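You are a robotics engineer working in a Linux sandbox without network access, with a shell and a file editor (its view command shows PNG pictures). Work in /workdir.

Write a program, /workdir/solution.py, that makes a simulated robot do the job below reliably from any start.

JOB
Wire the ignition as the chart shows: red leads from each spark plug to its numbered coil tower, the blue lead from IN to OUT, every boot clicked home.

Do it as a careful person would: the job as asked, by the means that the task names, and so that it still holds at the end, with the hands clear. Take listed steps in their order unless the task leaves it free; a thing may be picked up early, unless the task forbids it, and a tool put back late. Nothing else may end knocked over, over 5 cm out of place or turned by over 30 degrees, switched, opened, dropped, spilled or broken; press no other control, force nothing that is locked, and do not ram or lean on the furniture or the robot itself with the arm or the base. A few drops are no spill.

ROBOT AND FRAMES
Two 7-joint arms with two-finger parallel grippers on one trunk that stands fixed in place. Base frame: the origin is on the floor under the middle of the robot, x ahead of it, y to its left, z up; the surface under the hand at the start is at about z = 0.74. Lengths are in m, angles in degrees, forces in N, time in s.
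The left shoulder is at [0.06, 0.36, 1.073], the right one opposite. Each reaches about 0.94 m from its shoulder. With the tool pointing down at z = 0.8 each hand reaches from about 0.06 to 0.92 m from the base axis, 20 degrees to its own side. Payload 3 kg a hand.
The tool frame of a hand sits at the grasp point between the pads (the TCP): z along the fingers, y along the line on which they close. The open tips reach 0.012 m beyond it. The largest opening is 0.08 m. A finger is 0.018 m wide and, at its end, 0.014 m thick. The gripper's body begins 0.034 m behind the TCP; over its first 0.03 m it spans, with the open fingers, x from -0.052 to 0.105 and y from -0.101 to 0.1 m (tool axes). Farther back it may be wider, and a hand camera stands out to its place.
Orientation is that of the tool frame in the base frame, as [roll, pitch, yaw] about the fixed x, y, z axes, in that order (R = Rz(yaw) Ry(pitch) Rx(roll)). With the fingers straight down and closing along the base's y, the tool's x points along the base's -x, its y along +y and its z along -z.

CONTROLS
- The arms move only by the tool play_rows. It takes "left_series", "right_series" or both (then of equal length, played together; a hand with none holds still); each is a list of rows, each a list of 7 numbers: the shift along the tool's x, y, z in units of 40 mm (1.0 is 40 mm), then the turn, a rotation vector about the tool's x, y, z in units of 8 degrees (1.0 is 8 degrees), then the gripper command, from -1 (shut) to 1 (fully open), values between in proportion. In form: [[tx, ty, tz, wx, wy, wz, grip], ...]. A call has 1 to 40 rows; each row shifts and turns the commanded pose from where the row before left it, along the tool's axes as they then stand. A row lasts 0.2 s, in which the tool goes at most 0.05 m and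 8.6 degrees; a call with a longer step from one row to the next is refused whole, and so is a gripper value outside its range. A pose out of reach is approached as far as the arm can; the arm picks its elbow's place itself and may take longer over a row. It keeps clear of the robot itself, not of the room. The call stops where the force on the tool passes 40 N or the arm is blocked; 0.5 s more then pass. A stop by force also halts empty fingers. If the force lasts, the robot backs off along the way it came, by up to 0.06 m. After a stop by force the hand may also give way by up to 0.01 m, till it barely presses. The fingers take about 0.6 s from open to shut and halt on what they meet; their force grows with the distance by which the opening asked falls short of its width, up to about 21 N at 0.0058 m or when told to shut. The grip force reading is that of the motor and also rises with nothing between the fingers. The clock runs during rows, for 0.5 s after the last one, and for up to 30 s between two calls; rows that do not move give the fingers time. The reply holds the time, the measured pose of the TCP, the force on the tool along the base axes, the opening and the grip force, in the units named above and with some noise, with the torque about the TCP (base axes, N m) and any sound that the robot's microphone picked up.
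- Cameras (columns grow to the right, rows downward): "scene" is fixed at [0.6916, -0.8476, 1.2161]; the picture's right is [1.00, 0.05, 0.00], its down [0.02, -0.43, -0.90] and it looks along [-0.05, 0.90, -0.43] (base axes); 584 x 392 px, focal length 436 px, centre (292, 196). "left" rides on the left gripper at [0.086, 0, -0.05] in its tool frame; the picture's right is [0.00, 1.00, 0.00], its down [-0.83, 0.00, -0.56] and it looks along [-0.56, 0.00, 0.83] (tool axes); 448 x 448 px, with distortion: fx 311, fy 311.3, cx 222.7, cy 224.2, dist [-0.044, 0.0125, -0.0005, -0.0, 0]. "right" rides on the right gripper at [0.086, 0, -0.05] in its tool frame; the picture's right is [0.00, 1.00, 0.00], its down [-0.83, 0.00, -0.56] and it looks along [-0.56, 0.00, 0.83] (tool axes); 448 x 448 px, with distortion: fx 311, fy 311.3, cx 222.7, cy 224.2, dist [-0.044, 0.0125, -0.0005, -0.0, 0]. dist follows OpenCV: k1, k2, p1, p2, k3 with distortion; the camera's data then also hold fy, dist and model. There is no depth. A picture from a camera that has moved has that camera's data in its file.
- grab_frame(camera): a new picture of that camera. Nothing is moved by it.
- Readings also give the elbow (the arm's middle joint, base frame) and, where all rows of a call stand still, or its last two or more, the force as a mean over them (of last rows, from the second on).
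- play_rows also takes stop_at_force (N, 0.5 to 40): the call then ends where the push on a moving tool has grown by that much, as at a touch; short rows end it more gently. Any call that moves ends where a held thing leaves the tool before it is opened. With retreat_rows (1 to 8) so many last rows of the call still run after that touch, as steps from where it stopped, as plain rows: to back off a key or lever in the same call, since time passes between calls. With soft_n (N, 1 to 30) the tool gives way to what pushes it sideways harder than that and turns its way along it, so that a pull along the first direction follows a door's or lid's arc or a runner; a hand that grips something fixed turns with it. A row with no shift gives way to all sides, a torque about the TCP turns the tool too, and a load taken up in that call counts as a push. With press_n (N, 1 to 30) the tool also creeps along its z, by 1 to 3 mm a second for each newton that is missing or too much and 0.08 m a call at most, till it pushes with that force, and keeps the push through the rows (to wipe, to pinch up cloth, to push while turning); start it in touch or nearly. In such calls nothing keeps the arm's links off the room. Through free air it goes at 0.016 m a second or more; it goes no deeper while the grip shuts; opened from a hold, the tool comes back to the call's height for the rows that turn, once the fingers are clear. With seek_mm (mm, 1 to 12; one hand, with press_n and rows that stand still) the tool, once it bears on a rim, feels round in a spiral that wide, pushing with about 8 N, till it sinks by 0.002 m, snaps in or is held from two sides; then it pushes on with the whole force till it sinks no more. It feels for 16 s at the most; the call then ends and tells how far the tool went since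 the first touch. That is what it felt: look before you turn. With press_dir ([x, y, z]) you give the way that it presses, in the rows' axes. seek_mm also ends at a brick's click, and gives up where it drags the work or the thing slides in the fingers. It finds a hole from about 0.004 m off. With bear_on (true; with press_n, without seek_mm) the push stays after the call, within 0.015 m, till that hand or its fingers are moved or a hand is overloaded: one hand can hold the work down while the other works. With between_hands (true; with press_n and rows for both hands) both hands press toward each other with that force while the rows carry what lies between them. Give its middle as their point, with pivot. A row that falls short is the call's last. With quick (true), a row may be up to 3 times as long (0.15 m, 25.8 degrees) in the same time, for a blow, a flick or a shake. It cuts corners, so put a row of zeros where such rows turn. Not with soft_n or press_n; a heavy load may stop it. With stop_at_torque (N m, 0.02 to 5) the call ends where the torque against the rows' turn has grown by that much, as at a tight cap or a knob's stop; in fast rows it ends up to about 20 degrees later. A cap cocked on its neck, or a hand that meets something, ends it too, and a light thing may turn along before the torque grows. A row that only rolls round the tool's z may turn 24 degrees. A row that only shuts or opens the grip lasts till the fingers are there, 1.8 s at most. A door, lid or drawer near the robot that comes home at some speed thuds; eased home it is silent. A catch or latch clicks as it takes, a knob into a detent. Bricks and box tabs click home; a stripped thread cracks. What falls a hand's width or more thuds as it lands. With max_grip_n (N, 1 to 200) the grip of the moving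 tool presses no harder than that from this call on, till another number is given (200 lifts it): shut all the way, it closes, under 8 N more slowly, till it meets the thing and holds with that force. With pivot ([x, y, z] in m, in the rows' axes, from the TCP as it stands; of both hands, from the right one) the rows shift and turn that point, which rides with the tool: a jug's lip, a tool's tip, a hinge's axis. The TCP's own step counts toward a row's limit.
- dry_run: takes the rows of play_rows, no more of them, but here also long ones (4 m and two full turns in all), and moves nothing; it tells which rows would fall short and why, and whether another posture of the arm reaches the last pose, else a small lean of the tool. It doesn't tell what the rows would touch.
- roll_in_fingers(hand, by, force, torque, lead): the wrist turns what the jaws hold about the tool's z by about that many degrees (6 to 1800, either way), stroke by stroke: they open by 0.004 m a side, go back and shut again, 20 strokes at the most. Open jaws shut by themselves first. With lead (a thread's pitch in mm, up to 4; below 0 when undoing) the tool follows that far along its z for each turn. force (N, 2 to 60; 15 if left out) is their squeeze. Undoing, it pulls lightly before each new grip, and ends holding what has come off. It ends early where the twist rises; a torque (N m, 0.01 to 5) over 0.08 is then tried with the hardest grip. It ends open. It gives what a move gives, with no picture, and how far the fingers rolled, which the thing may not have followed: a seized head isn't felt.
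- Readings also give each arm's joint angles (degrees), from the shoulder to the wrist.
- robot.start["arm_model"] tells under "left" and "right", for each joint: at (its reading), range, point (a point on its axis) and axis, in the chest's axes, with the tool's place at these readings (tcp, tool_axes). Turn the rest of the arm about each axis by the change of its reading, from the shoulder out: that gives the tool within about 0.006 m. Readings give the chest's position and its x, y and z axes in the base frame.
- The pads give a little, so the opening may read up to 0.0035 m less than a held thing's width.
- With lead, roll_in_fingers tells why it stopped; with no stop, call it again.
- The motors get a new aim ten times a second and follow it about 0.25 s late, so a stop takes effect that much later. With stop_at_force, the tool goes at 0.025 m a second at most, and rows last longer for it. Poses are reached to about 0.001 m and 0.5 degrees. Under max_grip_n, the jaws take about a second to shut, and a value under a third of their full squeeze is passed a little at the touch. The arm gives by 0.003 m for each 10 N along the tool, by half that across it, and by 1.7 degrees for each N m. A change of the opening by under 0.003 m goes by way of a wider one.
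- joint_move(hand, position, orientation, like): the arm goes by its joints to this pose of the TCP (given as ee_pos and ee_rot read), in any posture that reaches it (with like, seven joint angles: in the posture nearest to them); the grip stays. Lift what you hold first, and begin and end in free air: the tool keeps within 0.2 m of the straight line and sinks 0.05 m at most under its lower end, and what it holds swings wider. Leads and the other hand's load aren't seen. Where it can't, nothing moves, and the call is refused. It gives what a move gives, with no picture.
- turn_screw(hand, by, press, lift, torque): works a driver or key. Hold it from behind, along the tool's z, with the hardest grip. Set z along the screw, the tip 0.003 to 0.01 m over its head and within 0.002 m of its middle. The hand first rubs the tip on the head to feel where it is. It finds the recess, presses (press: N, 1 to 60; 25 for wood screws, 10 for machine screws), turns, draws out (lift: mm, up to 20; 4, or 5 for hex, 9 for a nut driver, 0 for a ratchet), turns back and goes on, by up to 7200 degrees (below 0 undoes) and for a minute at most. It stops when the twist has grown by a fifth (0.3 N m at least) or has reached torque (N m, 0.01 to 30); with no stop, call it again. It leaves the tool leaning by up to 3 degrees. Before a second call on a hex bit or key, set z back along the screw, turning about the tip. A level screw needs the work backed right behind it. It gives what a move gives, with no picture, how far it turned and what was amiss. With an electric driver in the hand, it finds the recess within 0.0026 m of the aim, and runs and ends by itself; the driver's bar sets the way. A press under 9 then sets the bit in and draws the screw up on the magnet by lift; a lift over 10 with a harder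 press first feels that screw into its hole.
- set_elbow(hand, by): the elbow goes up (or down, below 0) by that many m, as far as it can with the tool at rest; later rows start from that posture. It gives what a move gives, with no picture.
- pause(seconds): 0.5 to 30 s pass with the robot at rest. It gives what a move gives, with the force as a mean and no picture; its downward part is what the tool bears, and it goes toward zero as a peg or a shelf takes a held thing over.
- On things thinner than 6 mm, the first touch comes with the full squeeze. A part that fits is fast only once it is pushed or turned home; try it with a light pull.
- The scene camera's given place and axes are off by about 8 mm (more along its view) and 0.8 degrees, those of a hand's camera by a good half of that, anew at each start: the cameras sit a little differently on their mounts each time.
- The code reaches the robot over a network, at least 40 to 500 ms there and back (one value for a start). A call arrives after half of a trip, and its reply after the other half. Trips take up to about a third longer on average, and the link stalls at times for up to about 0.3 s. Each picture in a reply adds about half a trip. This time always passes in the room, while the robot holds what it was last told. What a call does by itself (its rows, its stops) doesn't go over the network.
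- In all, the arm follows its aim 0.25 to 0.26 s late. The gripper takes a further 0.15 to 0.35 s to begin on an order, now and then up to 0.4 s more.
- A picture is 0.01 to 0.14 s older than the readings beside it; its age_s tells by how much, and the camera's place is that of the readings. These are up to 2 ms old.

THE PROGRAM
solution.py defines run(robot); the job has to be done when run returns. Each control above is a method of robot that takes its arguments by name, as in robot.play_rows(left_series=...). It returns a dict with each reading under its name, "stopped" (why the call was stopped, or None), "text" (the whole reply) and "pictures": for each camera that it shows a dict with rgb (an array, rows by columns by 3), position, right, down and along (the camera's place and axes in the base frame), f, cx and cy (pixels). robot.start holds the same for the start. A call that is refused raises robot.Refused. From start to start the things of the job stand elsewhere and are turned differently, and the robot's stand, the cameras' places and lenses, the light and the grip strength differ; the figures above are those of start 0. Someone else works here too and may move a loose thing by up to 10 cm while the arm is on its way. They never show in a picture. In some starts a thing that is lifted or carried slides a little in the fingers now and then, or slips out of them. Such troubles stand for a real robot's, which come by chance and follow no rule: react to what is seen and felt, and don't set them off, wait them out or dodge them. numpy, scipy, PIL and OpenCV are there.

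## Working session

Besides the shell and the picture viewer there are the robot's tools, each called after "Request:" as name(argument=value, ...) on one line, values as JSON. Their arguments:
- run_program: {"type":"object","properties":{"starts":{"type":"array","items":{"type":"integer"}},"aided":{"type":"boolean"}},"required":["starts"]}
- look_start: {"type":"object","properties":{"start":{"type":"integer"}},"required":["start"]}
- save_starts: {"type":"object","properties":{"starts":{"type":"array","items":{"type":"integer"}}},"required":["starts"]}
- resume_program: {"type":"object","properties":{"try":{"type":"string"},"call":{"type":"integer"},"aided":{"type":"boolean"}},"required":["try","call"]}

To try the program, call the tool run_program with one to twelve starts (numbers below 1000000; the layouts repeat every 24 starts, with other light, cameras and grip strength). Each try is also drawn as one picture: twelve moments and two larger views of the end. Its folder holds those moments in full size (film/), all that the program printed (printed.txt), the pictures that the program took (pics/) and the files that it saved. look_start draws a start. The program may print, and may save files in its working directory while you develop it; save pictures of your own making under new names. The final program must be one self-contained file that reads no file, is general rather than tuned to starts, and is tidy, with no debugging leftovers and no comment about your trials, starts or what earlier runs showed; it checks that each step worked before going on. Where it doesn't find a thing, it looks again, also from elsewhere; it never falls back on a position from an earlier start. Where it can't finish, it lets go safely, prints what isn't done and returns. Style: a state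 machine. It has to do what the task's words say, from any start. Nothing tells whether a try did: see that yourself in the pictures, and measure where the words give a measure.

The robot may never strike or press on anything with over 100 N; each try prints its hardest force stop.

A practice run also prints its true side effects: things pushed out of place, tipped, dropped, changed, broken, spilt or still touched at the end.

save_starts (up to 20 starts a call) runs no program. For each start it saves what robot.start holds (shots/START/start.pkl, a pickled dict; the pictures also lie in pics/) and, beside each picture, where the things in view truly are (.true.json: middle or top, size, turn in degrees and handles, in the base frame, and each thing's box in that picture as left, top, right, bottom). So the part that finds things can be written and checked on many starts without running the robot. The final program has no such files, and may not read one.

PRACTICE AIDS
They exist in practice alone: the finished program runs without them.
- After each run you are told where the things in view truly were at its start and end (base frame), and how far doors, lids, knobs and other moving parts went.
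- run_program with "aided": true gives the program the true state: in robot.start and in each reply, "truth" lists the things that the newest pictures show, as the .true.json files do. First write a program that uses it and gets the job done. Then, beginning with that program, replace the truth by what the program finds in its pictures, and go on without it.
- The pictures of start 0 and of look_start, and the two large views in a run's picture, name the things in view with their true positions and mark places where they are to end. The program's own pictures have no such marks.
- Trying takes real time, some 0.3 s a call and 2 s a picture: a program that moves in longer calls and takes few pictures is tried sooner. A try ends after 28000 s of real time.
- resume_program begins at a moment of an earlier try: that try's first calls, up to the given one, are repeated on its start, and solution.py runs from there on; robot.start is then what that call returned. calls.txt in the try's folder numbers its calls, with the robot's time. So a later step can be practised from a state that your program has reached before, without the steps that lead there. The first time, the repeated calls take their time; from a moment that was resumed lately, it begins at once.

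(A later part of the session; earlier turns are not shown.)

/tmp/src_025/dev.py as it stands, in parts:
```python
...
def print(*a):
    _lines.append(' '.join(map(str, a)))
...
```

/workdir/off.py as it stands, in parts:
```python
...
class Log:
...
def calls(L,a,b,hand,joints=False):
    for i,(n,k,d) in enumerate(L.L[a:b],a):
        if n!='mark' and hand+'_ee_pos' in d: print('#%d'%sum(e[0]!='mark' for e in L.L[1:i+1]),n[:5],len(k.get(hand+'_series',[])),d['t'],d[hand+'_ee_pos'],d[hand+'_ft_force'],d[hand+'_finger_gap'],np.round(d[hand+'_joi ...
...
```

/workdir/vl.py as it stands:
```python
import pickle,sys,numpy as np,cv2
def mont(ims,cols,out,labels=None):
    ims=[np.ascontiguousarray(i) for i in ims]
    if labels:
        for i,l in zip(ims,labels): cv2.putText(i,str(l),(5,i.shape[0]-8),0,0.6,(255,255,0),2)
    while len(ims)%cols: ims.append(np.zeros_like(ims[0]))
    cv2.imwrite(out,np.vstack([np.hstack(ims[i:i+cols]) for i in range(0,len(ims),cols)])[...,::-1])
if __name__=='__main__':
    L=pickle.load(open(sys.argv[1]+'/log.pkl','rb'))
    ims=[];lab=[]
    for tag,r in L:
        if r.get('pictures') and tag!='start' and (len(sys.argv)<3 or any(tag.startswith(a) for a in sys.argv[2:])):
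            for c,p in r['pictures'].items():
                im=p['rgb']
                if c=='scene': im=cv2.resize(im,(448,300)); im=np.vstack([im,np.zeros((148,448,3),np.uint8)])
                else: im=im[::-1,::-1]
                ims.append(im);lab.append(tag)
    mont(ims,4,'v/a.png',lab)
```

```bash
cd /workdir && cat off.py && cat src/a_head.py src/b_rig.py src/dev.py
```

```text
"""offline helpers"""
import pickle,glob,sys,time,types
src=''.join(open(f).read() for f in sorted(glob.glob('/workdir/src/[a-w]_*.py')))
open('/workdir/v/sol.py','w').write(src); sys.path.insert(0,'/workdir/v')
import sol
from sol import *
from vl import mont
np.set_printoptions(precision=4,suppress=True,linewidth=200)
def dec(p): return dict(p,rgb=cv2.imdecode(np.frombuffer(p['rgb'],np.uint8),1)[...,::-1])
class Log:
    def __init__(s,run):
        s.L=pickle.load(open((run if '/' in run else '/workdir/runs/'+run)+'/log.pkl','rb')); s.cams={}; s.groups=[]; r=None; s.board=None
        cur=None
        for i,(name,k,d) in enumerate(s.L):
            if name=='mark':
                cur=types.SimpleNamespace(tag=k,data=d,shots=[],truth={},i=i,t=r['t'],call=sum(1 for e in s.L[1:i] if e[0]!='mark')); s.groups.append(cur)
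                if k=='calibrated':
                    s.board=Board(*d['board'])
                    for h in HANDS: s.cams[h].correct(d[h])
                continue
            if 'left_ee_pos' in d: r=d
            for h in HANDS:
                if h in d['pictures']:
                    R=Rotation.from_euler('xyz',r[h+'_ee_rot'],degrees=True).as_matrix()
                    if h not in s.cams: s.cams[h]=Camera(dec(d['pictures'][h]),R)
                    if cur: cur.shots.append((h,d['pictures'][h],np.array(r[h+'_ee_pos']),R,r[h+'_finger_gap']))
            if cur and d.get('truth') and d['pictures']:
                for t in d['truth']:
                    if 'boot' in t['name']:
                        for k2 in [k2 for k2 in cur.truth if np.linalg.norm(np.subtract(k2,t['centre']))<0.004]: del cur.truth[k2]
                        cur.truth[tuple(t['centre'])]=t
    def views(s,g): return [View(s.cams[h],dec(p)['rgb'],t,R,gap) for h,p,t,R,gap in g.shots]
    def tagged(s,tag): return [g for g in s.groups if g.tag==tag]
def cal7(run):
    L=Log(run); vl=L.views(L.tagged('calleft')[0]); vr=L.views(L.tagged('calright')[0])
    b=board_from_rows(find_row(vl[0],PLUGS),find_row(vr[0],TOWERS))
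    L.calviews=vl+vr+L.views(L.tagged('survey')[0])
    ok=calibrate(b,[L.cams[h] for h in HANDS],L.calviews); L.board=b
    return L,ok
def load7(run):
    L=Log(run); x,y,yaw,t,c=pickle.load(open(run+'/cal.pkl','rb')); L.board=Board(x,y,yaw,t)
    for h,k in zip(HANDS,c): L.cams[h].correct(k)
    return L
def mosaic(V,board,leads=(),s=1e-3,label=''):
    o=np.array([0.85,board.y+0.36,0.745]); grid=(o,-heading(90)*s,-heading(0)*s,(int(1.2/s),int(0.42/s)))
    T=0;W=1e-9
    for v in V:
        j,i=np.meshgrid(np.arange(grid[3][0]),np.arange(grid[3][1])); d=np.hypot(o[0]-i*s-v.eye[0],o[1]-j*s-v.eye[1])
        w=(v.on_plane(v.camera.free_of_fingers(v.gap).astype(np.float32),*grid)>0.99)*np.exp(-d/0.02)*1e9
        T=T+v.on_plane(v.rgb,*grid)*w[...,None]; W=W+w[...,None]
    im=np.ascontiguousarray((T/W).astype(np.uint8))
    px=lambda P:np.round(np.stack([(o[1]-P[...,1])/s,(o[0]-P[...,0])/s],-1)).astype(np.int32)
    for k,l in enumerate(leads):
        c=[(0,255,0),(0,255,255),(255,255,0),(255,0,255),(255,255,255)][k%5]
        cv2.polylines(im,[px(l.path)],False,c,1)
        for e in l.ends: cv2.arrowedLine(im,tuple(map(int,px(e.tail))),tuple(map(int,px(e.middle+e.axis*0.024))),c if e.score else (255,128,0),1,tipLength=0.25)
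    cv2.putText(im,label,(5,im.shape[0]-8),0,0.6,(255,255,0),2)
    return im
def err(boot,truth):
    if not truth: return ''
    t=min(truth.values(),key=lambda t:np.linalg.norm(boot.middle-t['centre']))
    return '%s %.0f %.0f'%(np.round((boot.middle-t['centre'])*1e3,1),wrap(boot.yaw-t['yaw']-90),boot.pitch-(t['tilt']-90))
def fmt(p): return '(%.3f %.3f %.3f y%.0f t%.0f)'%tuple(p[:5])
def descr(m):
    if m is None: return 'None'
    return '%s %s %s %s op%.0f c%.1f -> %s h%.2f'%(m.hand,m.lead.colour,'PLUG%d'%m.post if m.post is not None else 'lay' if m.boot else 'drag',fmt(m.pose),m.opening*1e3,m.cost,fmt(m.goal),m.height)
def draw_move(im,board,pose,goal,hand,s=1e-3):
    o=np.array([0.85,board.y+0.36]); px=lambda P:(int((o[1]-P[1])/s),int((o[0]-P[0])/s))
    c=(0,0,0) if hand=='left' else (120,0,160)
    cv2.arrowedLine(im,px(pose),px(goal),c,1,tipLength=0.05)
    for p in (pose,goal):
        a=heading(p[3]+90)*0.02; cv2.line(im,px(p[:3]-a),px(p[:3]+a),c,2); cv2.line(im,px(p),px(p[:3]-heading(p[3])*0.02),c,2)
def calls(L,a,b,hand,joints=False):
    for i,(n,k,d) in enumerate(L.L[a:b],a):
        if n!='mark' and hand+'_ee_pos' in d: print('#%d'%sum(e[0]!='mark' for e in L.L[1:i+1]),n[:5],len(k.get(hand+'_series',[])),d['t'],d[hand+'_ee_pos'],d[hand+'_ft_force'],d[hand+'_finger_gap'],np.round(d[hand+'_joint angles']) if joints else '',(d['stopped'] or '')[:70],d.get('heard') or '',[e[:130] for e in d['extra'] if e and not e.startswith(('stopped','heard'))] or '')
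def draw_shape(im,board,P,s,c=(0,90,255)):
    q=np.round(np.stack([(board.y+0.36-P.imag)/s,(0.85-P.real)/s],-1)).astype(np.int32)
    for p in q: cv2.circle(im,tuple(map(int,p)),1,c,-1)
    cv2.polylines(im,[q[:2],q[-2:]],False,c,1)
"""Wire an ignition board: red leads from spark plugs to like-numbered towers, blue from IN to OUT."""

from dataclasses import dataclass, replace
from enum import Enum, auto
from itertools import combinations, permutations, product

import cv2
import numpy as np
from scipy import ndimage
from scipy.optimize import least_squares
from scipy.spatial import cKDTree
from scipy.spatial.transform import Rotation

HANDS = ("left", "right")
OTHER = {"left": "right", "right": "left"}
SIDE = {"left": 1.0, "right": -1.0}
UP = np.array([0.0, 0.0, 1.0])
SHOULDER = np.array([0.06, 0.36, 1.073])
TABLE_Z = 0.74


# ----------------------------------------------------------------------------- poses and cameras
# A pose is [x, y, z, yaw, tilt, roll]: yaw is the heading in which the hand's camera looks,
# tilt leans the wrist back from that heading, roll leans it to the right.

def ramp(values, low, high):
    return np.clip((values - low) / (high - low), 0.0, 1.0).astype(np.float32)


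def grid(*values):
    """All combinations of the values, as one flat array for each."""
    return [column.ravel() for column in np.meshgrid(*values)]


def unit(v):
    return v / (np.linalg.norm(v, axis=-1, keepdims=True) + 1e-12)


def wrap(degrees):
    return (degrees + 180.0) % 360.0 - 180.0


def heading(yaw, pitch=0.0):
    yaw, pitch = np.broadcast_arrays(np.radians(yaw), np.radians(pitch))
    return np.stack([np.cos(yaw) * np.cos(pitch), np.sin(yaw) * np.cos(pitch), np.sin(pitch)], -1)


def yaw_of(v):
    return np.degrees(np.arctan2(v[..., 1], v[..., 0]))


def pose_at(point, yaw=0.0, tilt=0.0, roll=0.0):
    return np.stack(np.broadcast_arrays(*np.asarray(point, float).T, yaw, tilt, roll), -1)


def shifted(pose, by):
    return pose + pose_at(by)


def lifted(pose, height):
    return shifted(pose, UP * max(height - pose[2], 0.0))


def axes_of(pose):
    turn = Rotation.from_euler("ZXY", pose[..., [3, 5, 4]] * [1, 1, -1], degrees=True)
    return turn.as_matrix() * [-1.0, 1.0, -1.0]


NOMINAL_EYE = np.array([0.086, 0.0, -0.0505])


def pose_looking_at(target, distance, yaw, tilt):
    """The pose whose camera has the target in the middle of its picture."""
    axes = axes_of(pose_at(target, yaw, tilt))
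    eye = target - distance * heading(yaw, tilt - 56.0)
    return pose_at(eye - axes @ NOMINAL_EYE, yaw, tilt)


class Camera:
    """A hand camera: its lens, and its mount on the tool with the correction found for it."""

    def __init__(self, picture, tool_axes):
        self.lens = np.array([[picture["f"], 0, picture["cx"]],
                              [0, picture.get("fy", picture["f"]), picture["cy"]], [0, 0, 1.0]])
        self.size = picture["rgb"].shape[1::-1]
        self.maps = cv2.initUndistortRectifyMap(self.lens, np.array(picture.get("dist", np.zeros(5))),
                                                None, self.lens, self.size, cv2.CV_32FC1)
        given = np.array([picture["right"], picture["down"], picture["along"]]).T
        self.nominal_axes = Rotation.from_matrix(tool_axes.T @ given).as_matrix()
        self.correct(np.zeros(6))

    def correct(self, correction):
        self.correction = np.array(correction)
        self.eye = NOMINAL_EYE + correction[:3]
        self.axes = self.nominal_axes @ Rotation.from_rotvec(correction[3:]).as_matrix()

    def pixels(self, tool_points):
        local = (tool_points - self.eye) @ self.axes @ self.lens.T
        return local[..., :2] / local[..., 2:]

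    def free_of_fingers(self, gap):
        """Mask of the pixels that the fingers don't hide."""
        mask = np.ones(self.size[::-1], np.uint8)
        for side in (-1, 1):
            for sections in (((0.013, 0.016), (-0.010, 0.019)), ((-0.007, 0.019), (-0.036, 0.034))):
                corners = np.array([[x, side * (gap / 2 + y), z] for z, thick in sections
                                    for x in (-0.012, 0.012) for y in (-0.001, thick)])
                cv2.fillConvexPoly(mask, cv2.convexHull(self.pixels(corners).astype(np.int32)), 0)
        return cv2.erode(mask, np.ones((5, 5), np.uint8))


class View:
    """One undistorted picture with the tool's place when it was taken."""

    def __init__(self, camera, rgb, tcp, tool_axes, gap):
        self.camera, self.tcp, self.tool_axes, self.gap = camera, tcp, tool_axes, gap
        self.rgb = cv2.remap(np.asarray(rgb, np.float32), *camera.maps, cv2.INTER_LINEAR)

    @property
    def eye(self):
        return self.tcp + self.tool_axes @ self.camera.eye

    @property
    def matrix(self):
        return self.camera.lens @ (self.tool_axes @ self.camera.axes).T

    def pixels(self, points):
        local = (points - self.eye) @ self.matrix.T
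        return local[..., :2] / np.maximum(local[..., 2:], 1e-4)

    def rays(self, pixels):
        ones = np.ones(pixels.shape[:-1] + (1,))
        return np.concatenate([pixels, ones], -1) @ np.linalg.inv(self.matrix).T

    def on_plane(self, image, origin, per_column, per_row, size):
        """The image as it falls on a plane, sampled on a grid of (columns, rows)."""
        homography = self.matrix @ np.array([per_column, per_row, origin - self.eye]).T
        return cv2.warpPerspective(image, homography, size, flags=cv2.INTER_LINEAR | cv2.WARP_INVERSE_MAP)


# ----------------------------------------------------------------------------- the arms

class Rig:
    """Moves the hands through poses and keeps the newest readings."""

    def __init__(self, robot):
        self.robot = robot
        self.reading = robot.start
        self.sounds = []
        self.aim = {hand: np.zeros(6) for hand in HANDS}
        self.aim = {hand: self.pose(hand) for hand in HANDS}
        self.opening = dict.fromkeys(HANDS, 0.08)
        self.cameras = {hand: Camera(self.picture(hand), self.tool_axes(hand)) for hand in HANDS}

    def tcp(self, hand):
        return np.array(self.reading[hand + "_ee_pos"], float)

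    def tool_axes(self, hand):
        return Rotation.from_euler("xyz", self.reading[hand + "_ee_rot"], degrees=True).as_matrix()

    def pose(self, hand):
        turn = Rotation.from_matrix(self.tool_axes(hand) * [-1.0, 1.0, -1.0])
        yaw, roll, pitch = turn.as_euler("ZXY", degrees=True)
        near = self.aim[hand][3]
        return pose_at(self.tcp(hand), near + wrap(yaw - near), -pitch, roll)

    def gap(self, hand):
        return float(self.reading[hand + "_finger_gap"])

    def force(self, hand):
        return np.array(self.reading[hand + "_ft_force"], float)

    def note(self, reply):
        if "left_ee_pos" in reply:
            self.reading = reply
        if reply.get("heard"):
            self.sounds += str(reply["heard"]).replace(",", " ").split()
        return reply

    def picture(self, hand):
        return self.note(self.robot.grab_frame(camera=hand))["pictures"][hand]

    def look(self, hand):
        return View(self.cameras[hand], self.picture(hand)["rgb"], self.tcp(hand), self.tool_axes(hand),
                    self.gap(hand))

    def wait(self, seconds=0.5):
        return self.note(self.robot.pause(seconds=seconds))

    def rows(self, hand, poses):
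        grip = self.opening[hand] / 0.04 - 1
        rows = []
        for a, b in zip([self.aim[hand], *poses], poses):
            axes = axes_of(a)
            turn = Rotation.from_matrix(axes.T @ axes_of(b)).as_rotvec(degrees=True)
            rows.append([*(axes.T @ (b[:3] - a[:3]) / 0.04).tolist(), *(turn / 8).tolist(), grip])
        return rows

    def timetable(self, routes, step):
        """Each hand's route of poses, cut into the same number of short steps."""
        knots, marks = {}, {}
        for hand, route in routes.items():
            knots[hand] = np.array([self.aim[hand], *route])
            legs = np.diff(knots[hand], axis=0)
            turn = np.linalg.norm(legs[:, 3:], axis=1) + 0.4 * np.abs(legs[:, 3:5]).min(axis=1)
            spans = np.maximum(np.linalg.norm(legs[:, :3], axis=1) / step, turn / 8.0)
            marks[hand] = np.concatenate([[0.0], np.cumsum(spans + 1e-6)])
        count = int(np.ceil(max(m[-1] for m in marks.values())))
        speeds = np.array([0.4, *[1.0] * (count - 1), 0.6, 0.25] if count > 2 else [1.0] * count)
        progress = np.cumsum(speeds) / speeds.sum()
        return {hand: list(np.array([np.interp(progress * marks[hand][-1], marks[hand], column)
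                                     for column in knots[hand].T]).T) for hand in routes}

    def move_both(self, routes, step=0.045, rest=0, **options):
        """Follow the routes and rest for so many rows; False if the robot stopped on the way."""
        plan = {hand: poses + poses[-1:] * rest for hand, poses in self.timetable(routes, step).items()}
        for first in range(0, len(next(iter(plan.values()))), 40):
            part = {hand: poses[first:first + 40] for hand, poses in plan.items()}
            series = {hand + "_series": self.rows(hand, poses) for hand, poses in part.items()}
            stopped = self.note(self.robot.play_rows(**series, **options))["stopped"]
            arrived = not stopped
            for hand, poses in part.items():
                nearest = min(reversed(poses), key=lambda pose: self.miss(hand, pose))
                self.aim[hand] = nearest if stopped else poses[-1]
                if stopped or self.miss(hand, poses[-1]) > 0.025:
                    self.aim[hand] = self.pose(hand)
                    arrived = False
            if not arrived:
                return False
        return True

    def move(self, hand, *route, **options):
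        return self.move_both({hand: route}, **options)

    def miss(self, hand, pose):
        turn = Rotation.from_matrix(axes_of(pose).T @ self.tool_axes(hand)).magnitude()
        return np.linalg.norm(self.tcp(hand) - pose[:3]) + 0.15 * turn

    def swing(self, hand, pose):
        """Go to a pose in free air by the joints, which also brings the arm back to its natural posture."""
        bearing = float(yaw_of(pose[:3] - SHOULDER * [1, SIDE[hand], 1]))
        posture = [-SIDE[hand] * bearing, 20.0, 0.0, 110.0, 0.0, 45.0, SIDE[hand] * float(pose[3] - bearing)]
        angles = Rotation.from_matrix(axes_of(pose)).as_euler("xyz", degrees=True)
        try:
            self.note(self.robot.joint_move(hand=hand, position=pose[:3].tolist(), orientation=angles.tolist(),
                                            like=posture))
        except self.robot.Refused as refusal:
            SAY('  REFUSED', hand, np.round(pose, 2), str(refusal)[:150])
            return self.move(hand, pose)
        self.aim[hand] = pose
        arrived = self.miss(hand, pose) < 0.01
        if not arrived:
            self.aim[hand] = self.pose(hand)
        return arrived

    def settle_at(self, hand, pose):
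        """Take out what is left between a pose and the reading."""
        for _ in range(3):
            if np.linalg.norm(self.tcp(hand) - pose[:3]) > 0.0007:
                self.aim[hand] = self.pose(hand)
                self.move(hand, pose, step=0.005, rest=1)

    def set_opening(self, hand, *widths, **options):
        rows = []
        for width in widths:
            self.opening[hand] = width
            rows += self.rows(hand, [self.aim[hand]])
        self.note(self.robot.play_rows(**{hand + "_series": rows}, **options))


import pickle as _pk, time as _tm
class _Rec:
    def __init__(s, robot):
        s._r = robot; s.start = robot.start; s.Refused = robot.Refused; s.log = []; s.truth = None
        s._add('start', {}, robot.start)
    def _add(s, name, k, rep):
        d = {a: b for a, b in rep.items() if a not in ('pictures', 'text')}
        d['pictures'] = {c: dict(p, rgb=cv2.imencode('.jpg', np.ascontiguousarray(p['rgb'][..., ::-1]), [cv2.IMWRITE_JPEG_QUALITY, 96, cv2.IMWRITE_JPEG_SAMPLING_FACTOR, cv2.IMWRITE_JPEG_SAMPLING_FACTOR_444])[1].tobytes()) for c, p in rep.get('pictures', {}).items()}
        d['extra'] = [l for l in rep.get('text', '').split('\n') if not l.startswith(('left_', 'right_', 'chest', 't:', 'left joints', 'right joints', 'taken'))]
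        if rep.get('truth') is not None: s.truth = rep['truth']
        s.log.append((name, k, d))
    def mark(s, tag, data=None):
        s.log.append(('mark', tag, data))
    def __getattr__(s, name):
        f = getattr(s._r, name)
        def g(**k):
            rep = f(**k); s._add(name, k, rep); return rep
        return g
_run = run
import builtins as _bi, traceback as _tb
_lines = []
def print(*a):
    _lines.append(' '.join(map(str, a)))
def run(robot):
    global REC
    REC = r = _Rec(robot); t = _tm.time()
    try: _run(r)
    except Exception:
        print(_tb.format_exc()); _bi.print(_tb.format_exc()[-600:])
    finally:
        _pk.dump(r.log, open('log.pkl', 'wb')); open('say.txt', 'w').write('\n'.join(_lines) + '\n')
        _bi.print(_lines[-1][-150:], 'real', round(_tm.time() - t), 'cpu', round(_tm.process_time()))
def MARK(tag, data=None):
    REC.mark(tag, data)
def SAY(*a): print(*a)
def BOOT(b): return (b.colour, b.middle, b.axis, b.score, b.post)
def CALIBRATED(job):
    b = job.board
    return dict(board=(b.x, b.y, b.yaw, b.tower_of), **{h: c.correction for h, c in job.rig.cameras.items()})
def LEADS(leads):
    print('S%d t=%.0f #%d ' % (sum(e[1] == 'survey' for e in REC.log if e[0] == 'mark') - 1, [e for e in REC.log if e[0] != 'mark' and 't' in e[2]][-1][2]['t'], sum(e[0] != 'mark' for e in REC.log) - 1) + ' '.join('%s[%s]c%.0f' % (l.colour[0], ','.join('P%d' % e.post if e.post is not None else '%.2f' % e.score for e in l.ends), l.cost) for l in leads))
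    return [([BOOT(e) for e in l.ends], l.path, l.cost, 0) for l in leads]
def MOVE(m):
    if m is None: print('NO MOVE'); return None
    f = lambda p: '(%.3f %.3f %.3f y%.0f t%.0f)' % tuple(p[:5])
    kind = 'PLUG%d' % m.post if m.post is not None else 'lay' if m.boot else 'drag' if len(m.route) == 1 else 'carry%.0f' % yaw_of(m.route[0] - m.goal)
    if m.boot and m.boot.post is not None: kind = 'RE' + kind
    print('> %s %s %s %s op%.0f c%.1f -> %s' % (m.hand, m.lead.colour, kind, f(m.pose), m.opening * 1e3, m.cost, f(m.goal)))
    return dict(hand=m.hand, pose=m.pose.copy(), goal=m.goal.copy(), kind=kind, pred=laid(resting_shape(m.lead), pose_at(m.goal[:3], yaw_of(m.route[0] - m.goal))) @ [1, 1j, 0] if 'carry' in kind else None)
def HELD(job, seen):
    rig, hand = job.rig, job.move.hand
    R = rig.tool_axes(hand)
    s = '  inspect %.2f seen-held %s %.0f' % (seen.score, np.round((seen.middle - job.held.middle)[::2] * 1e3, 1), seen.pitch - job.held.pitch)
    T = [t for t in REC.truth or [] if 'boot' in t['name']]
    if T:
        t = min(T, key=lambda t: np.linalg.norm(rig.tcp(hand) - t['centre']))
        s += ' | true-seen %s %.0f' % (np.round(((t['centre'] - rig.tcp(hand)) @ R - seen.middle) * 1e3, 1), t['tilt'] - 90 - np.degrees(np.arcsin((R @ seen.axis)[2])))
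    print(s)
MOST_MOVES = 30
```

```bash
cd /workdir && sed -n '222,236p;286,304p;390,410p' runs/025_start1/calls.txt | cut -c1-400
```

```text
222 502.3 s play_rows
223 506.4 s play_rows
224 509.6 s play_rows
225 510.5 s play_rows
226 512.6 s play_rows
227 514.4 s play_rows
228 516.1 s play_rows
229 517.2 s play_rows
230 519.4 s joint_move
231 523.9 s play_rows
232 524.1 s grab_frame
233 524.3 s grab_frame
234 526.7 s play_rows
235 526.9 s grab_frame
236 527.2 s grab_frame
286 639.3 s play_rows
287 642.5 s play_rows
288 647.0 s play_rows
289 647.9 s play_rows
290 652.6 s play_rows
291 654.4 s play_rows
292 655.7 s play_rows
293 657.6 s play_rows
294 658.8 s play_rows
295 664.1 s play_rows
296 665.0 s play_rows
297 666.8 s play_rows
298 668.5 s play_rows
299 669.6 s play_rows
300 672.1 s joint_move
301 676.6 s play_rows
302 676.7 s grab_frame
303 677.0 s grab_frame
304 679.4 s play_rows
390 865.0 s play_rows
391 867.5 s play_rows
392 868.5 s play_rows
393 872.6 s play_rows
394 875.9 s play_rows
395 876.7 s play_rows
396 881.4 s play_rows
397 883.2 s play_rows
398 884.8 s play_rows
399 886.7 s play_rows
400 888.0 s play_rows
401 891.7 s play_rows
402 892.6 s play_rows
403 895.3 s play_rows
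404 897.1 s play_rows
405 898.1 s play_rows
406 900.5 s joint_move
407 905.0 s play_rows
408 905.1 s grab_frame
409 905.4 s grab_frame
410 907.8 s play_rows
```

```bash
cd /workdir && cat > t_push.py <<'E'
from off import *
import sys
L=Log(sys.argv[1]); hand=sys.argv[2]
idx=[i for i,e in enumerate(L.L) if e[0]!='mark']
for r in sys.argv[3:]:
    a,b=map(int,r.split('-')); calls(L,idx[a],idx[b]+1,hand); print()
E
python t_push.py 025_start1 right 222-229 287-298 392-403; python t_push.py 025_start1 left 255-260
```

```text
#222 play_ 9 502.3 [0.7597, -0.1345, 0.8015] [-0.1, 0.6, 0.1] 0.0173    
#223 play_ 17 506.4 [0.7863, -0.134, 0.8011] [-2.6, 0.7, -0.9] 0.0173    
#224 play_ 13 509.6 [0.789, -0.1337, 0.8011] [-1.0, -0.2, 0.1] 0.0173  stopped in row 13 (right hand): the force on the tool changed by as mu  
#225 play_ 1 510.5 [0.7889, -0.1336, 0.8012] [-0.6, 0.2, -1.3] 0.0173    
#226 play_ 20 512.6 [0.7871, -0.1343, 0.8012] [-1.7, 0.6, -2.1] 0.0173  stopped in row 7 (right hand): the force on the tool changed by as muc  
#227 play_ 2 514.4 [0.7869, -0.1354, 0.8024] [0.0, -0.3, 0.4] 0.0323    
#228 play_ 5 516.1 [0.7874, -0.1345, 0.8371] [-0.1, -0.4, 0.0] 0.0323    
#229 play_ 2 517.2 [0.784, -0.1368, 0.912] [-0.3, 0.5, -1.0] 0.0323    

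#287 play_ 17 642.5 [0.7811, -0.1337, 0.8] [-0.2, 1.4, -0.2] 0.0167  stopped in row 13 (right hand): the force on the tool changed by as mu  
#288 play_ 20 647.0 [0.7896, -0.134, 0.8003] [-0.9, -0.3, -0.4] 0.0167  stopped in row 19 (right hand): the force on the tool changed by as mu  
#289 play_ 1 647.9 [0.7896, -0.1338, 0.8004] [-0.8, -0.1, -0.9] 0.0167    
#290 play_ 20 652.6 [0.7827, -0.1343, 0.8009] [-0.6, 0.5, 0.1] 0.0167    
#291 play_ 6 654.4 [0.7895, -0.1341, 0.8] [-0.6, 0.8, -0.5] 0.0167    
#292 play_ 1 655.7 [0.7894, -0.1339, 0.8001] [0.0, 0.2, 0.4] 0.026    
#293 play_ 6 657.6 [0.7507, -0.1349, 0.7953] [-0.2, 0.2, -0.1] 0.0266    
#294 play_ 1 658.8 [0.7508, -0.1348, 0.7954] [0.3, 0.7, 0.4] 0.0169    
#295 play_ 23 664.1 [0.77, -0.1347, 0.796] [-7.3, 0.1, 2.6] 0.0169    
#296 play_ 1 665.0 [0.7727, -0.135, 0.7973] [-0.6, 1.5, 0.5] 0.0169    
#297 play_ 2 666.8 [0.7721, -0.1355, 0.7969] [-0.4, 1.5, 0.5] 0.0327    
#298 play_ 5 668.5 [0.7713, -0.1331, 0.8324] [1.0, 0.2, -1.1] 0.0324    

#392 play_ 2 868.5 [0.7582, -0.1341, 0.8014] [0.3, -0.4, 0.6] 0.0176    
#393 play_ 17 872.6 [0.7855, -0.1337, 0.8013] [-1.9, -1.3, 1.9] 0.0176    
#394 play_ 13 875.9 [0.7875, -0.1334, 0.8009] [0.0, -0.7, -0.1] 0.0176  stopped in row 13 (right hand): the force on the tool changed by as mu  
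#395 play_ 1 876.7 [0.7874, -0.1336, 0.8009] [-0.2, -0.1, -0.2] 0.0175    
#396 play_ 20 881.4 [0.781, -0.1346, 0.8007] [-0.3, 1.4, 1.1] 0.0175    
#397 play_ 6 883.2 [0.7873, -0.1348, 0.8008] [-0.4, 1.2, 1.2] 0.0175    
#398 play_ 1 884.8 [0.7873, -0.1347, 0.8007] [0.7, -0.1, -0.5] 0.0261    
#399 play_ 6 886.7 [0.7503, -0.1349, 0.7961] [0.2, -0.2, 0.2] 0.0261    
#400 play_ 1 888.0 [0.7504, -0.1353, 0.7959] [-0.1, 0.9, 0.0] 0.0059    
#401 play_ 23 891.7 [0.7537, -0.134, 0.7962] [-5.1, -0.4, 3.7] 0.0058  stopped in row 16 (right hand): the force on the tool changed by as mu snap 
#402 play_ 1 892.6 [0.7537, -0.1341, 0.7961] [-5.9, 1.1, 3.6] 0.0059    
#403 play_ 2 895.3 [0.7531, -0.1341, 0.7977] [-0.8, 0.0, 0.1] 0.0318    

#255 play_ 2 571.6 [0.7583, 0.1456, 0.8013] [-0.1, -0.1, 0.4] 0.017    
#256 play_ 2 572.7 [0.7591, 0.1454, 0.801] [-0.5, 0.0, -0.1] 0.017    
#257 play_ 17 576.8 [0.7865, 0.1459, 0.8007] [-4.6, -0.5, 0.5] 0.017    
#258 play_ 13 580.0 [0.7901, 0.1461, 0.8003] [-22.6, 3.2, 4.1] 0.017   snap 
#259 play_ 2 581.1 [0.7902, 0.1461, 0.8003] [0.1, -0.3, -1.4] 0.0168    
#260 play_ 2 582.7 [0.7906, 0.146, 0.8014] [-0.6, 0.1, 0.3] 0.0319    
```

```bash
cd /workdir && cat runs/02[45]_*/say.txt | grep -E "^  (in|push|tug|behind|push2) " | awk '{k=$1; s=($0~/snap/)?"snap":"none"; c[k" "s]++} END{for(k in c) print k,c[k]}'; grep -E "^  (tug|behind|push2) " runs/0[12]*/say.txt | cut -c1-140; grep -c pop runs/02[45]_*/say.txt
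```

```text
push none 3
in none 172
push2 none 1
tug none 3
in snap 12
push snap 168
behind none 2
push2 snap 1
runs/010_start0/say.txt:  tug True [-7.1  0.   0.2] [ 1.7  0.  -3.2] []
runs/010_start0/say.txt:  behind 0.0174 [ 0.8 -0.7  1.5]
runs/010_start0/say.txt:  push2 [17.6 -0.1  0.2] 0.0174 [-2.6  0.4  0.4] []
runs/010_start0/say.txt:  tug False [ 0.   0.  -0.1] [ 0.4 -0.5  0.8] []
runs/025_start1/say.txt:  tug False [-1.9 -0.6  0.1] [-1.7  0.6 -2.1] []
runs/025_start1/say.txt:  tug True [-6.9 -0.3  0.6] [-0.6  0.5  0.1] []
runs/025_start1/say.txt:  behind 0.0169 [0.3 0.7 0.4]
runs/025_start1/say.txt:  push2 [19.7 -0.2  1. ] 0.0169 [-7.3  0.1  2.6] []
runs/025_start1/say.txt:  tug True [-6.5 -1.2 -0.2] [-0.3  1.4  1.1] []
runs/025_start1/say.txt:  behind 0.0059 [-0.1  0.9  0. ]
runs/025_start1/say.txt:  push2 [3.4 0.5 1.2] 0.0058 [-5.1 -0.4  3.7] ['snap']
runs/024_start10/say.txt:0
runs/024_start11/say.txt:0
runs/024_start17/say.txt:0
runs/024_start18/say.txt:0
runs/024_start21/say.txt:0
runs/024_start4/say.txt:0
runs/024_start6/say.txt:0
runs/024_start8/say.txt:0
runs/025_start1/say.txt:1
runs/025_start12/say.txt:0
runs/025_start14/say.txt:0
runs/025_start16/say.txt:0
runs/025_start2/say.txt:0
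runs/025_start20/say.txt:0
runs/025_start22/say.txt:0
runs/025_start23/say.txt:0
runs/025_start7/say.txt:0
runs/025_start9/say.txt:0
```

```bash
cd /workdir && cat ed.py; grep -A9 "PLUG6" runs/01*_start1/say.txt | grep -E "PLUG|push| in " | cut -c1-150; echo; grep -B4 -A3 "fingers' way" runs/025_start7/say.txt runs/025_start2/say.txt runs/024_*/say.txt | cut -c1-190
```

```text
def sub(f,a,b,n=1):
    f='/workdir/src/'+f; s=open(f).read(); assert s.count(a)>=1,(f,a); open(f,'w').write(s.replace(a,b) if n==0 else s.replace(a,b,n))
def between(f,a,b,new):
    f='/workdir/src/'+f; s=open(f).read(); i=s.index(a); k=s.index(b,i) if b else len(s); open(f,'w').write(s[:i]+new+s[k:])

runs/025_start7/say.txt-S9 t=653 #310 r[P2,P7]c10 r[P1,P6]c12 r[0.97,0.87]c14 r[0.96,0.93]c14 b[0.98,0.97]c12
runs/025_start7/say.txt-> right red PLUG4 (0.653 0.168 0.756 y84 t23) op23 c2.8 -> (0.796 0.006 0.795 y-0 t23)
runs/025_start7/say.txt-  hover [-0.6 -2.2  0. ] 1 True 0.77
runs/025_start7/say.txt-  down [ 2.2 -0.3  7.2 -0.3  0.  -1.1] [-0.7  0.5  4.2]
runs/025_start7/say.txt:right hand, red lead: something is in the fingers' way; looking again
runs/025_start7/say.txt-  heard []
runs/025_start7/say.txt-S10 t=690 #330 r[P2,P7]c10 r[P1,P6]c11 r[0.94,0.88]c14 r[0.93,0.93]c14 b[0.98,0.97]c12
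runs/025_start7/say.txt-> right red PLUG4 (0.653 0.168 0.756 y84 t23) op23 c3.9 -> (0.796 0.006 0.795 y-0 t23)
runs/025_start7/say.txt-  hover [-0.1 -1.9  0. ] 5 True 0.77
runs/025_start7/say.txt-  down [ 1.2 -0.2  5.2 -0.  -0.1 -1.4] [-3.1  1.9  2.8]
runs/025_start7/say.txt:right hand, red lead: something is in the fingers' way; looking again
runs/025_start7/say.txt-  heard []
runs/025_start7/say.txt-S11 t=730 #350 r[P2,P7]c10 r[P1,P6]c12 r[0.95,0.88]c14 r[0.95,0.95]c15 b[0.98,0.00]c21
runs/025_start7/say.txt-> right red PLUG4 (0.653 0.168 0.756 y84 t23) op23 c4.9 -> (0.796 0.006 0.795 y-0 t23)
--
runs/025_start2/say.txt-S4 t=314 #155 r[P2,P7]c14 r[0.92,0.90]c14 r[0.92,0.91]c14 r[0.93,0.91]c18 b[0.86,0.85]c18
runs/025_start2/say.txt-> left red carry90 (0.679 0.403 0.752 y8 t0) op20 c4.5 -> (0.605 -0.094 0.754 y-164 t0)
runs/025_start2/say.txt-  hover [ 0.1 -0.9  0. ] 0 True None
runs/025_start2/say.txt-  down [ 0.4 -0.   5.8  0.3 -0.   0.2] [-1.1  1.   2.7]
runs/025_start2/say.txt:left hand, red lead: something is in the fingers' way; looking again
runs/025_start2/say.txt-  heard []
runs/025_start2/say.txt-S5 t=353 #175 r[0.93,0.89]c14 r[P2,P7]c14 r[0.91,0.90]c14 r[0.92,0.90]c18 b[0.87,0.86]c17
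runs/025_start2/say.txt-> left red carry90 (0.667 0.400 0.752 y20 t0) op20 c5.2 -> (0.605 -0.094 0.754 y-152 t0)
--
runs/024_start18/say.txt-S12 t=789 #389 r[P2,P7]c12 r[P1,P6]c14 r[0.94,0.93]c17 r[0.97,0.89]c18 b[0.97,0.97]c14
runs/024_start18/say.txt-> right red PLUG4 (0.654 0.203 0.756 y96 t23) op36 c3.7 -> (0.796 0.006 0.795 y-0 t23)
runs/024_start18/say.txt-  hover [0.2 1.6 0. ] 0 True 0.86
runs/024_start18/say.txt-  down [ 1.5  0.3  8.4 -0.1  0.  -1.2] [-1.  -0.3  2.1]
runs/024_start18/say.txt:right hand, red lead: something is in the fingers' way; looking again
runs/024_start18/say.txt-  heard []
runs/024_start18/say.txt-S13 t=827 #409 r[P2,P7]c12 r[P1,P6]c13 r[0.96,0.93]c17 r[0.96,0.89]c17 b[0.97,0.97]c14
runs/024_start18/say.txt-> right red PLUG4 (0.654 0.203 0.756 y96 t23) op36 c4.6 -> (0.796 0.006 0.795 y-0 t23)
runs/024_start18/say.txt-  hover [0.1 1.8 0. ] 1 True 0.86
runs/024_start18/say.txt-  down [ 1.7  0.8  6.2 -0.4  0.1 -2.1] [-2.  -0.7  3. ]
runs/024_start18/say.txt:right hand, red lead: something is in the fingers' way; looking again
runs/024_start18/say.txt-  heard []
runs/024_start18/say.txt-S14 t=868 #429 r[P2,P7]c12 r[P1,P6]c14 r[0.96,0.96]c16 r[1.00,0.91]c17 b[0.98,0.97]c14
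runs/024_start18/say.txt-> right red PLUG4 (0.654 0.203 0.756 y96 t23) op36 c5.6 -> (0.796 0.006 0.795 y-0 t23)
runs/024_start18/say.txt-  hover [0.3 1.  0. ] 0 True 0.86
runs/024_start18/say.txt-  down [ 1.9  0.2  9.   0.2  0.  -0.8] [ 0.5 -0.7  3.1]
runs/024_start18/say.txt:right hand, red lead: something is in the fingers' way; looking again
runs/024_start18/say.txt-  heard []
runs/024_start18/say.txt-S15 t=908 #449 r[P1,P6]c13 r[P2,P7]c13 r[1.00,0.93]c16 r[0.97,0.96]c17 b[0.98,0.97]c14
runs/024_start18/say.txt-> left red carry90 (0.593 0.018 0.752 y-2 t0) op20 c4.0 -> (0.615 -0.009 0.754 y6 t0)grep: runs/01*_start1/say.txt: No such file or directory
```

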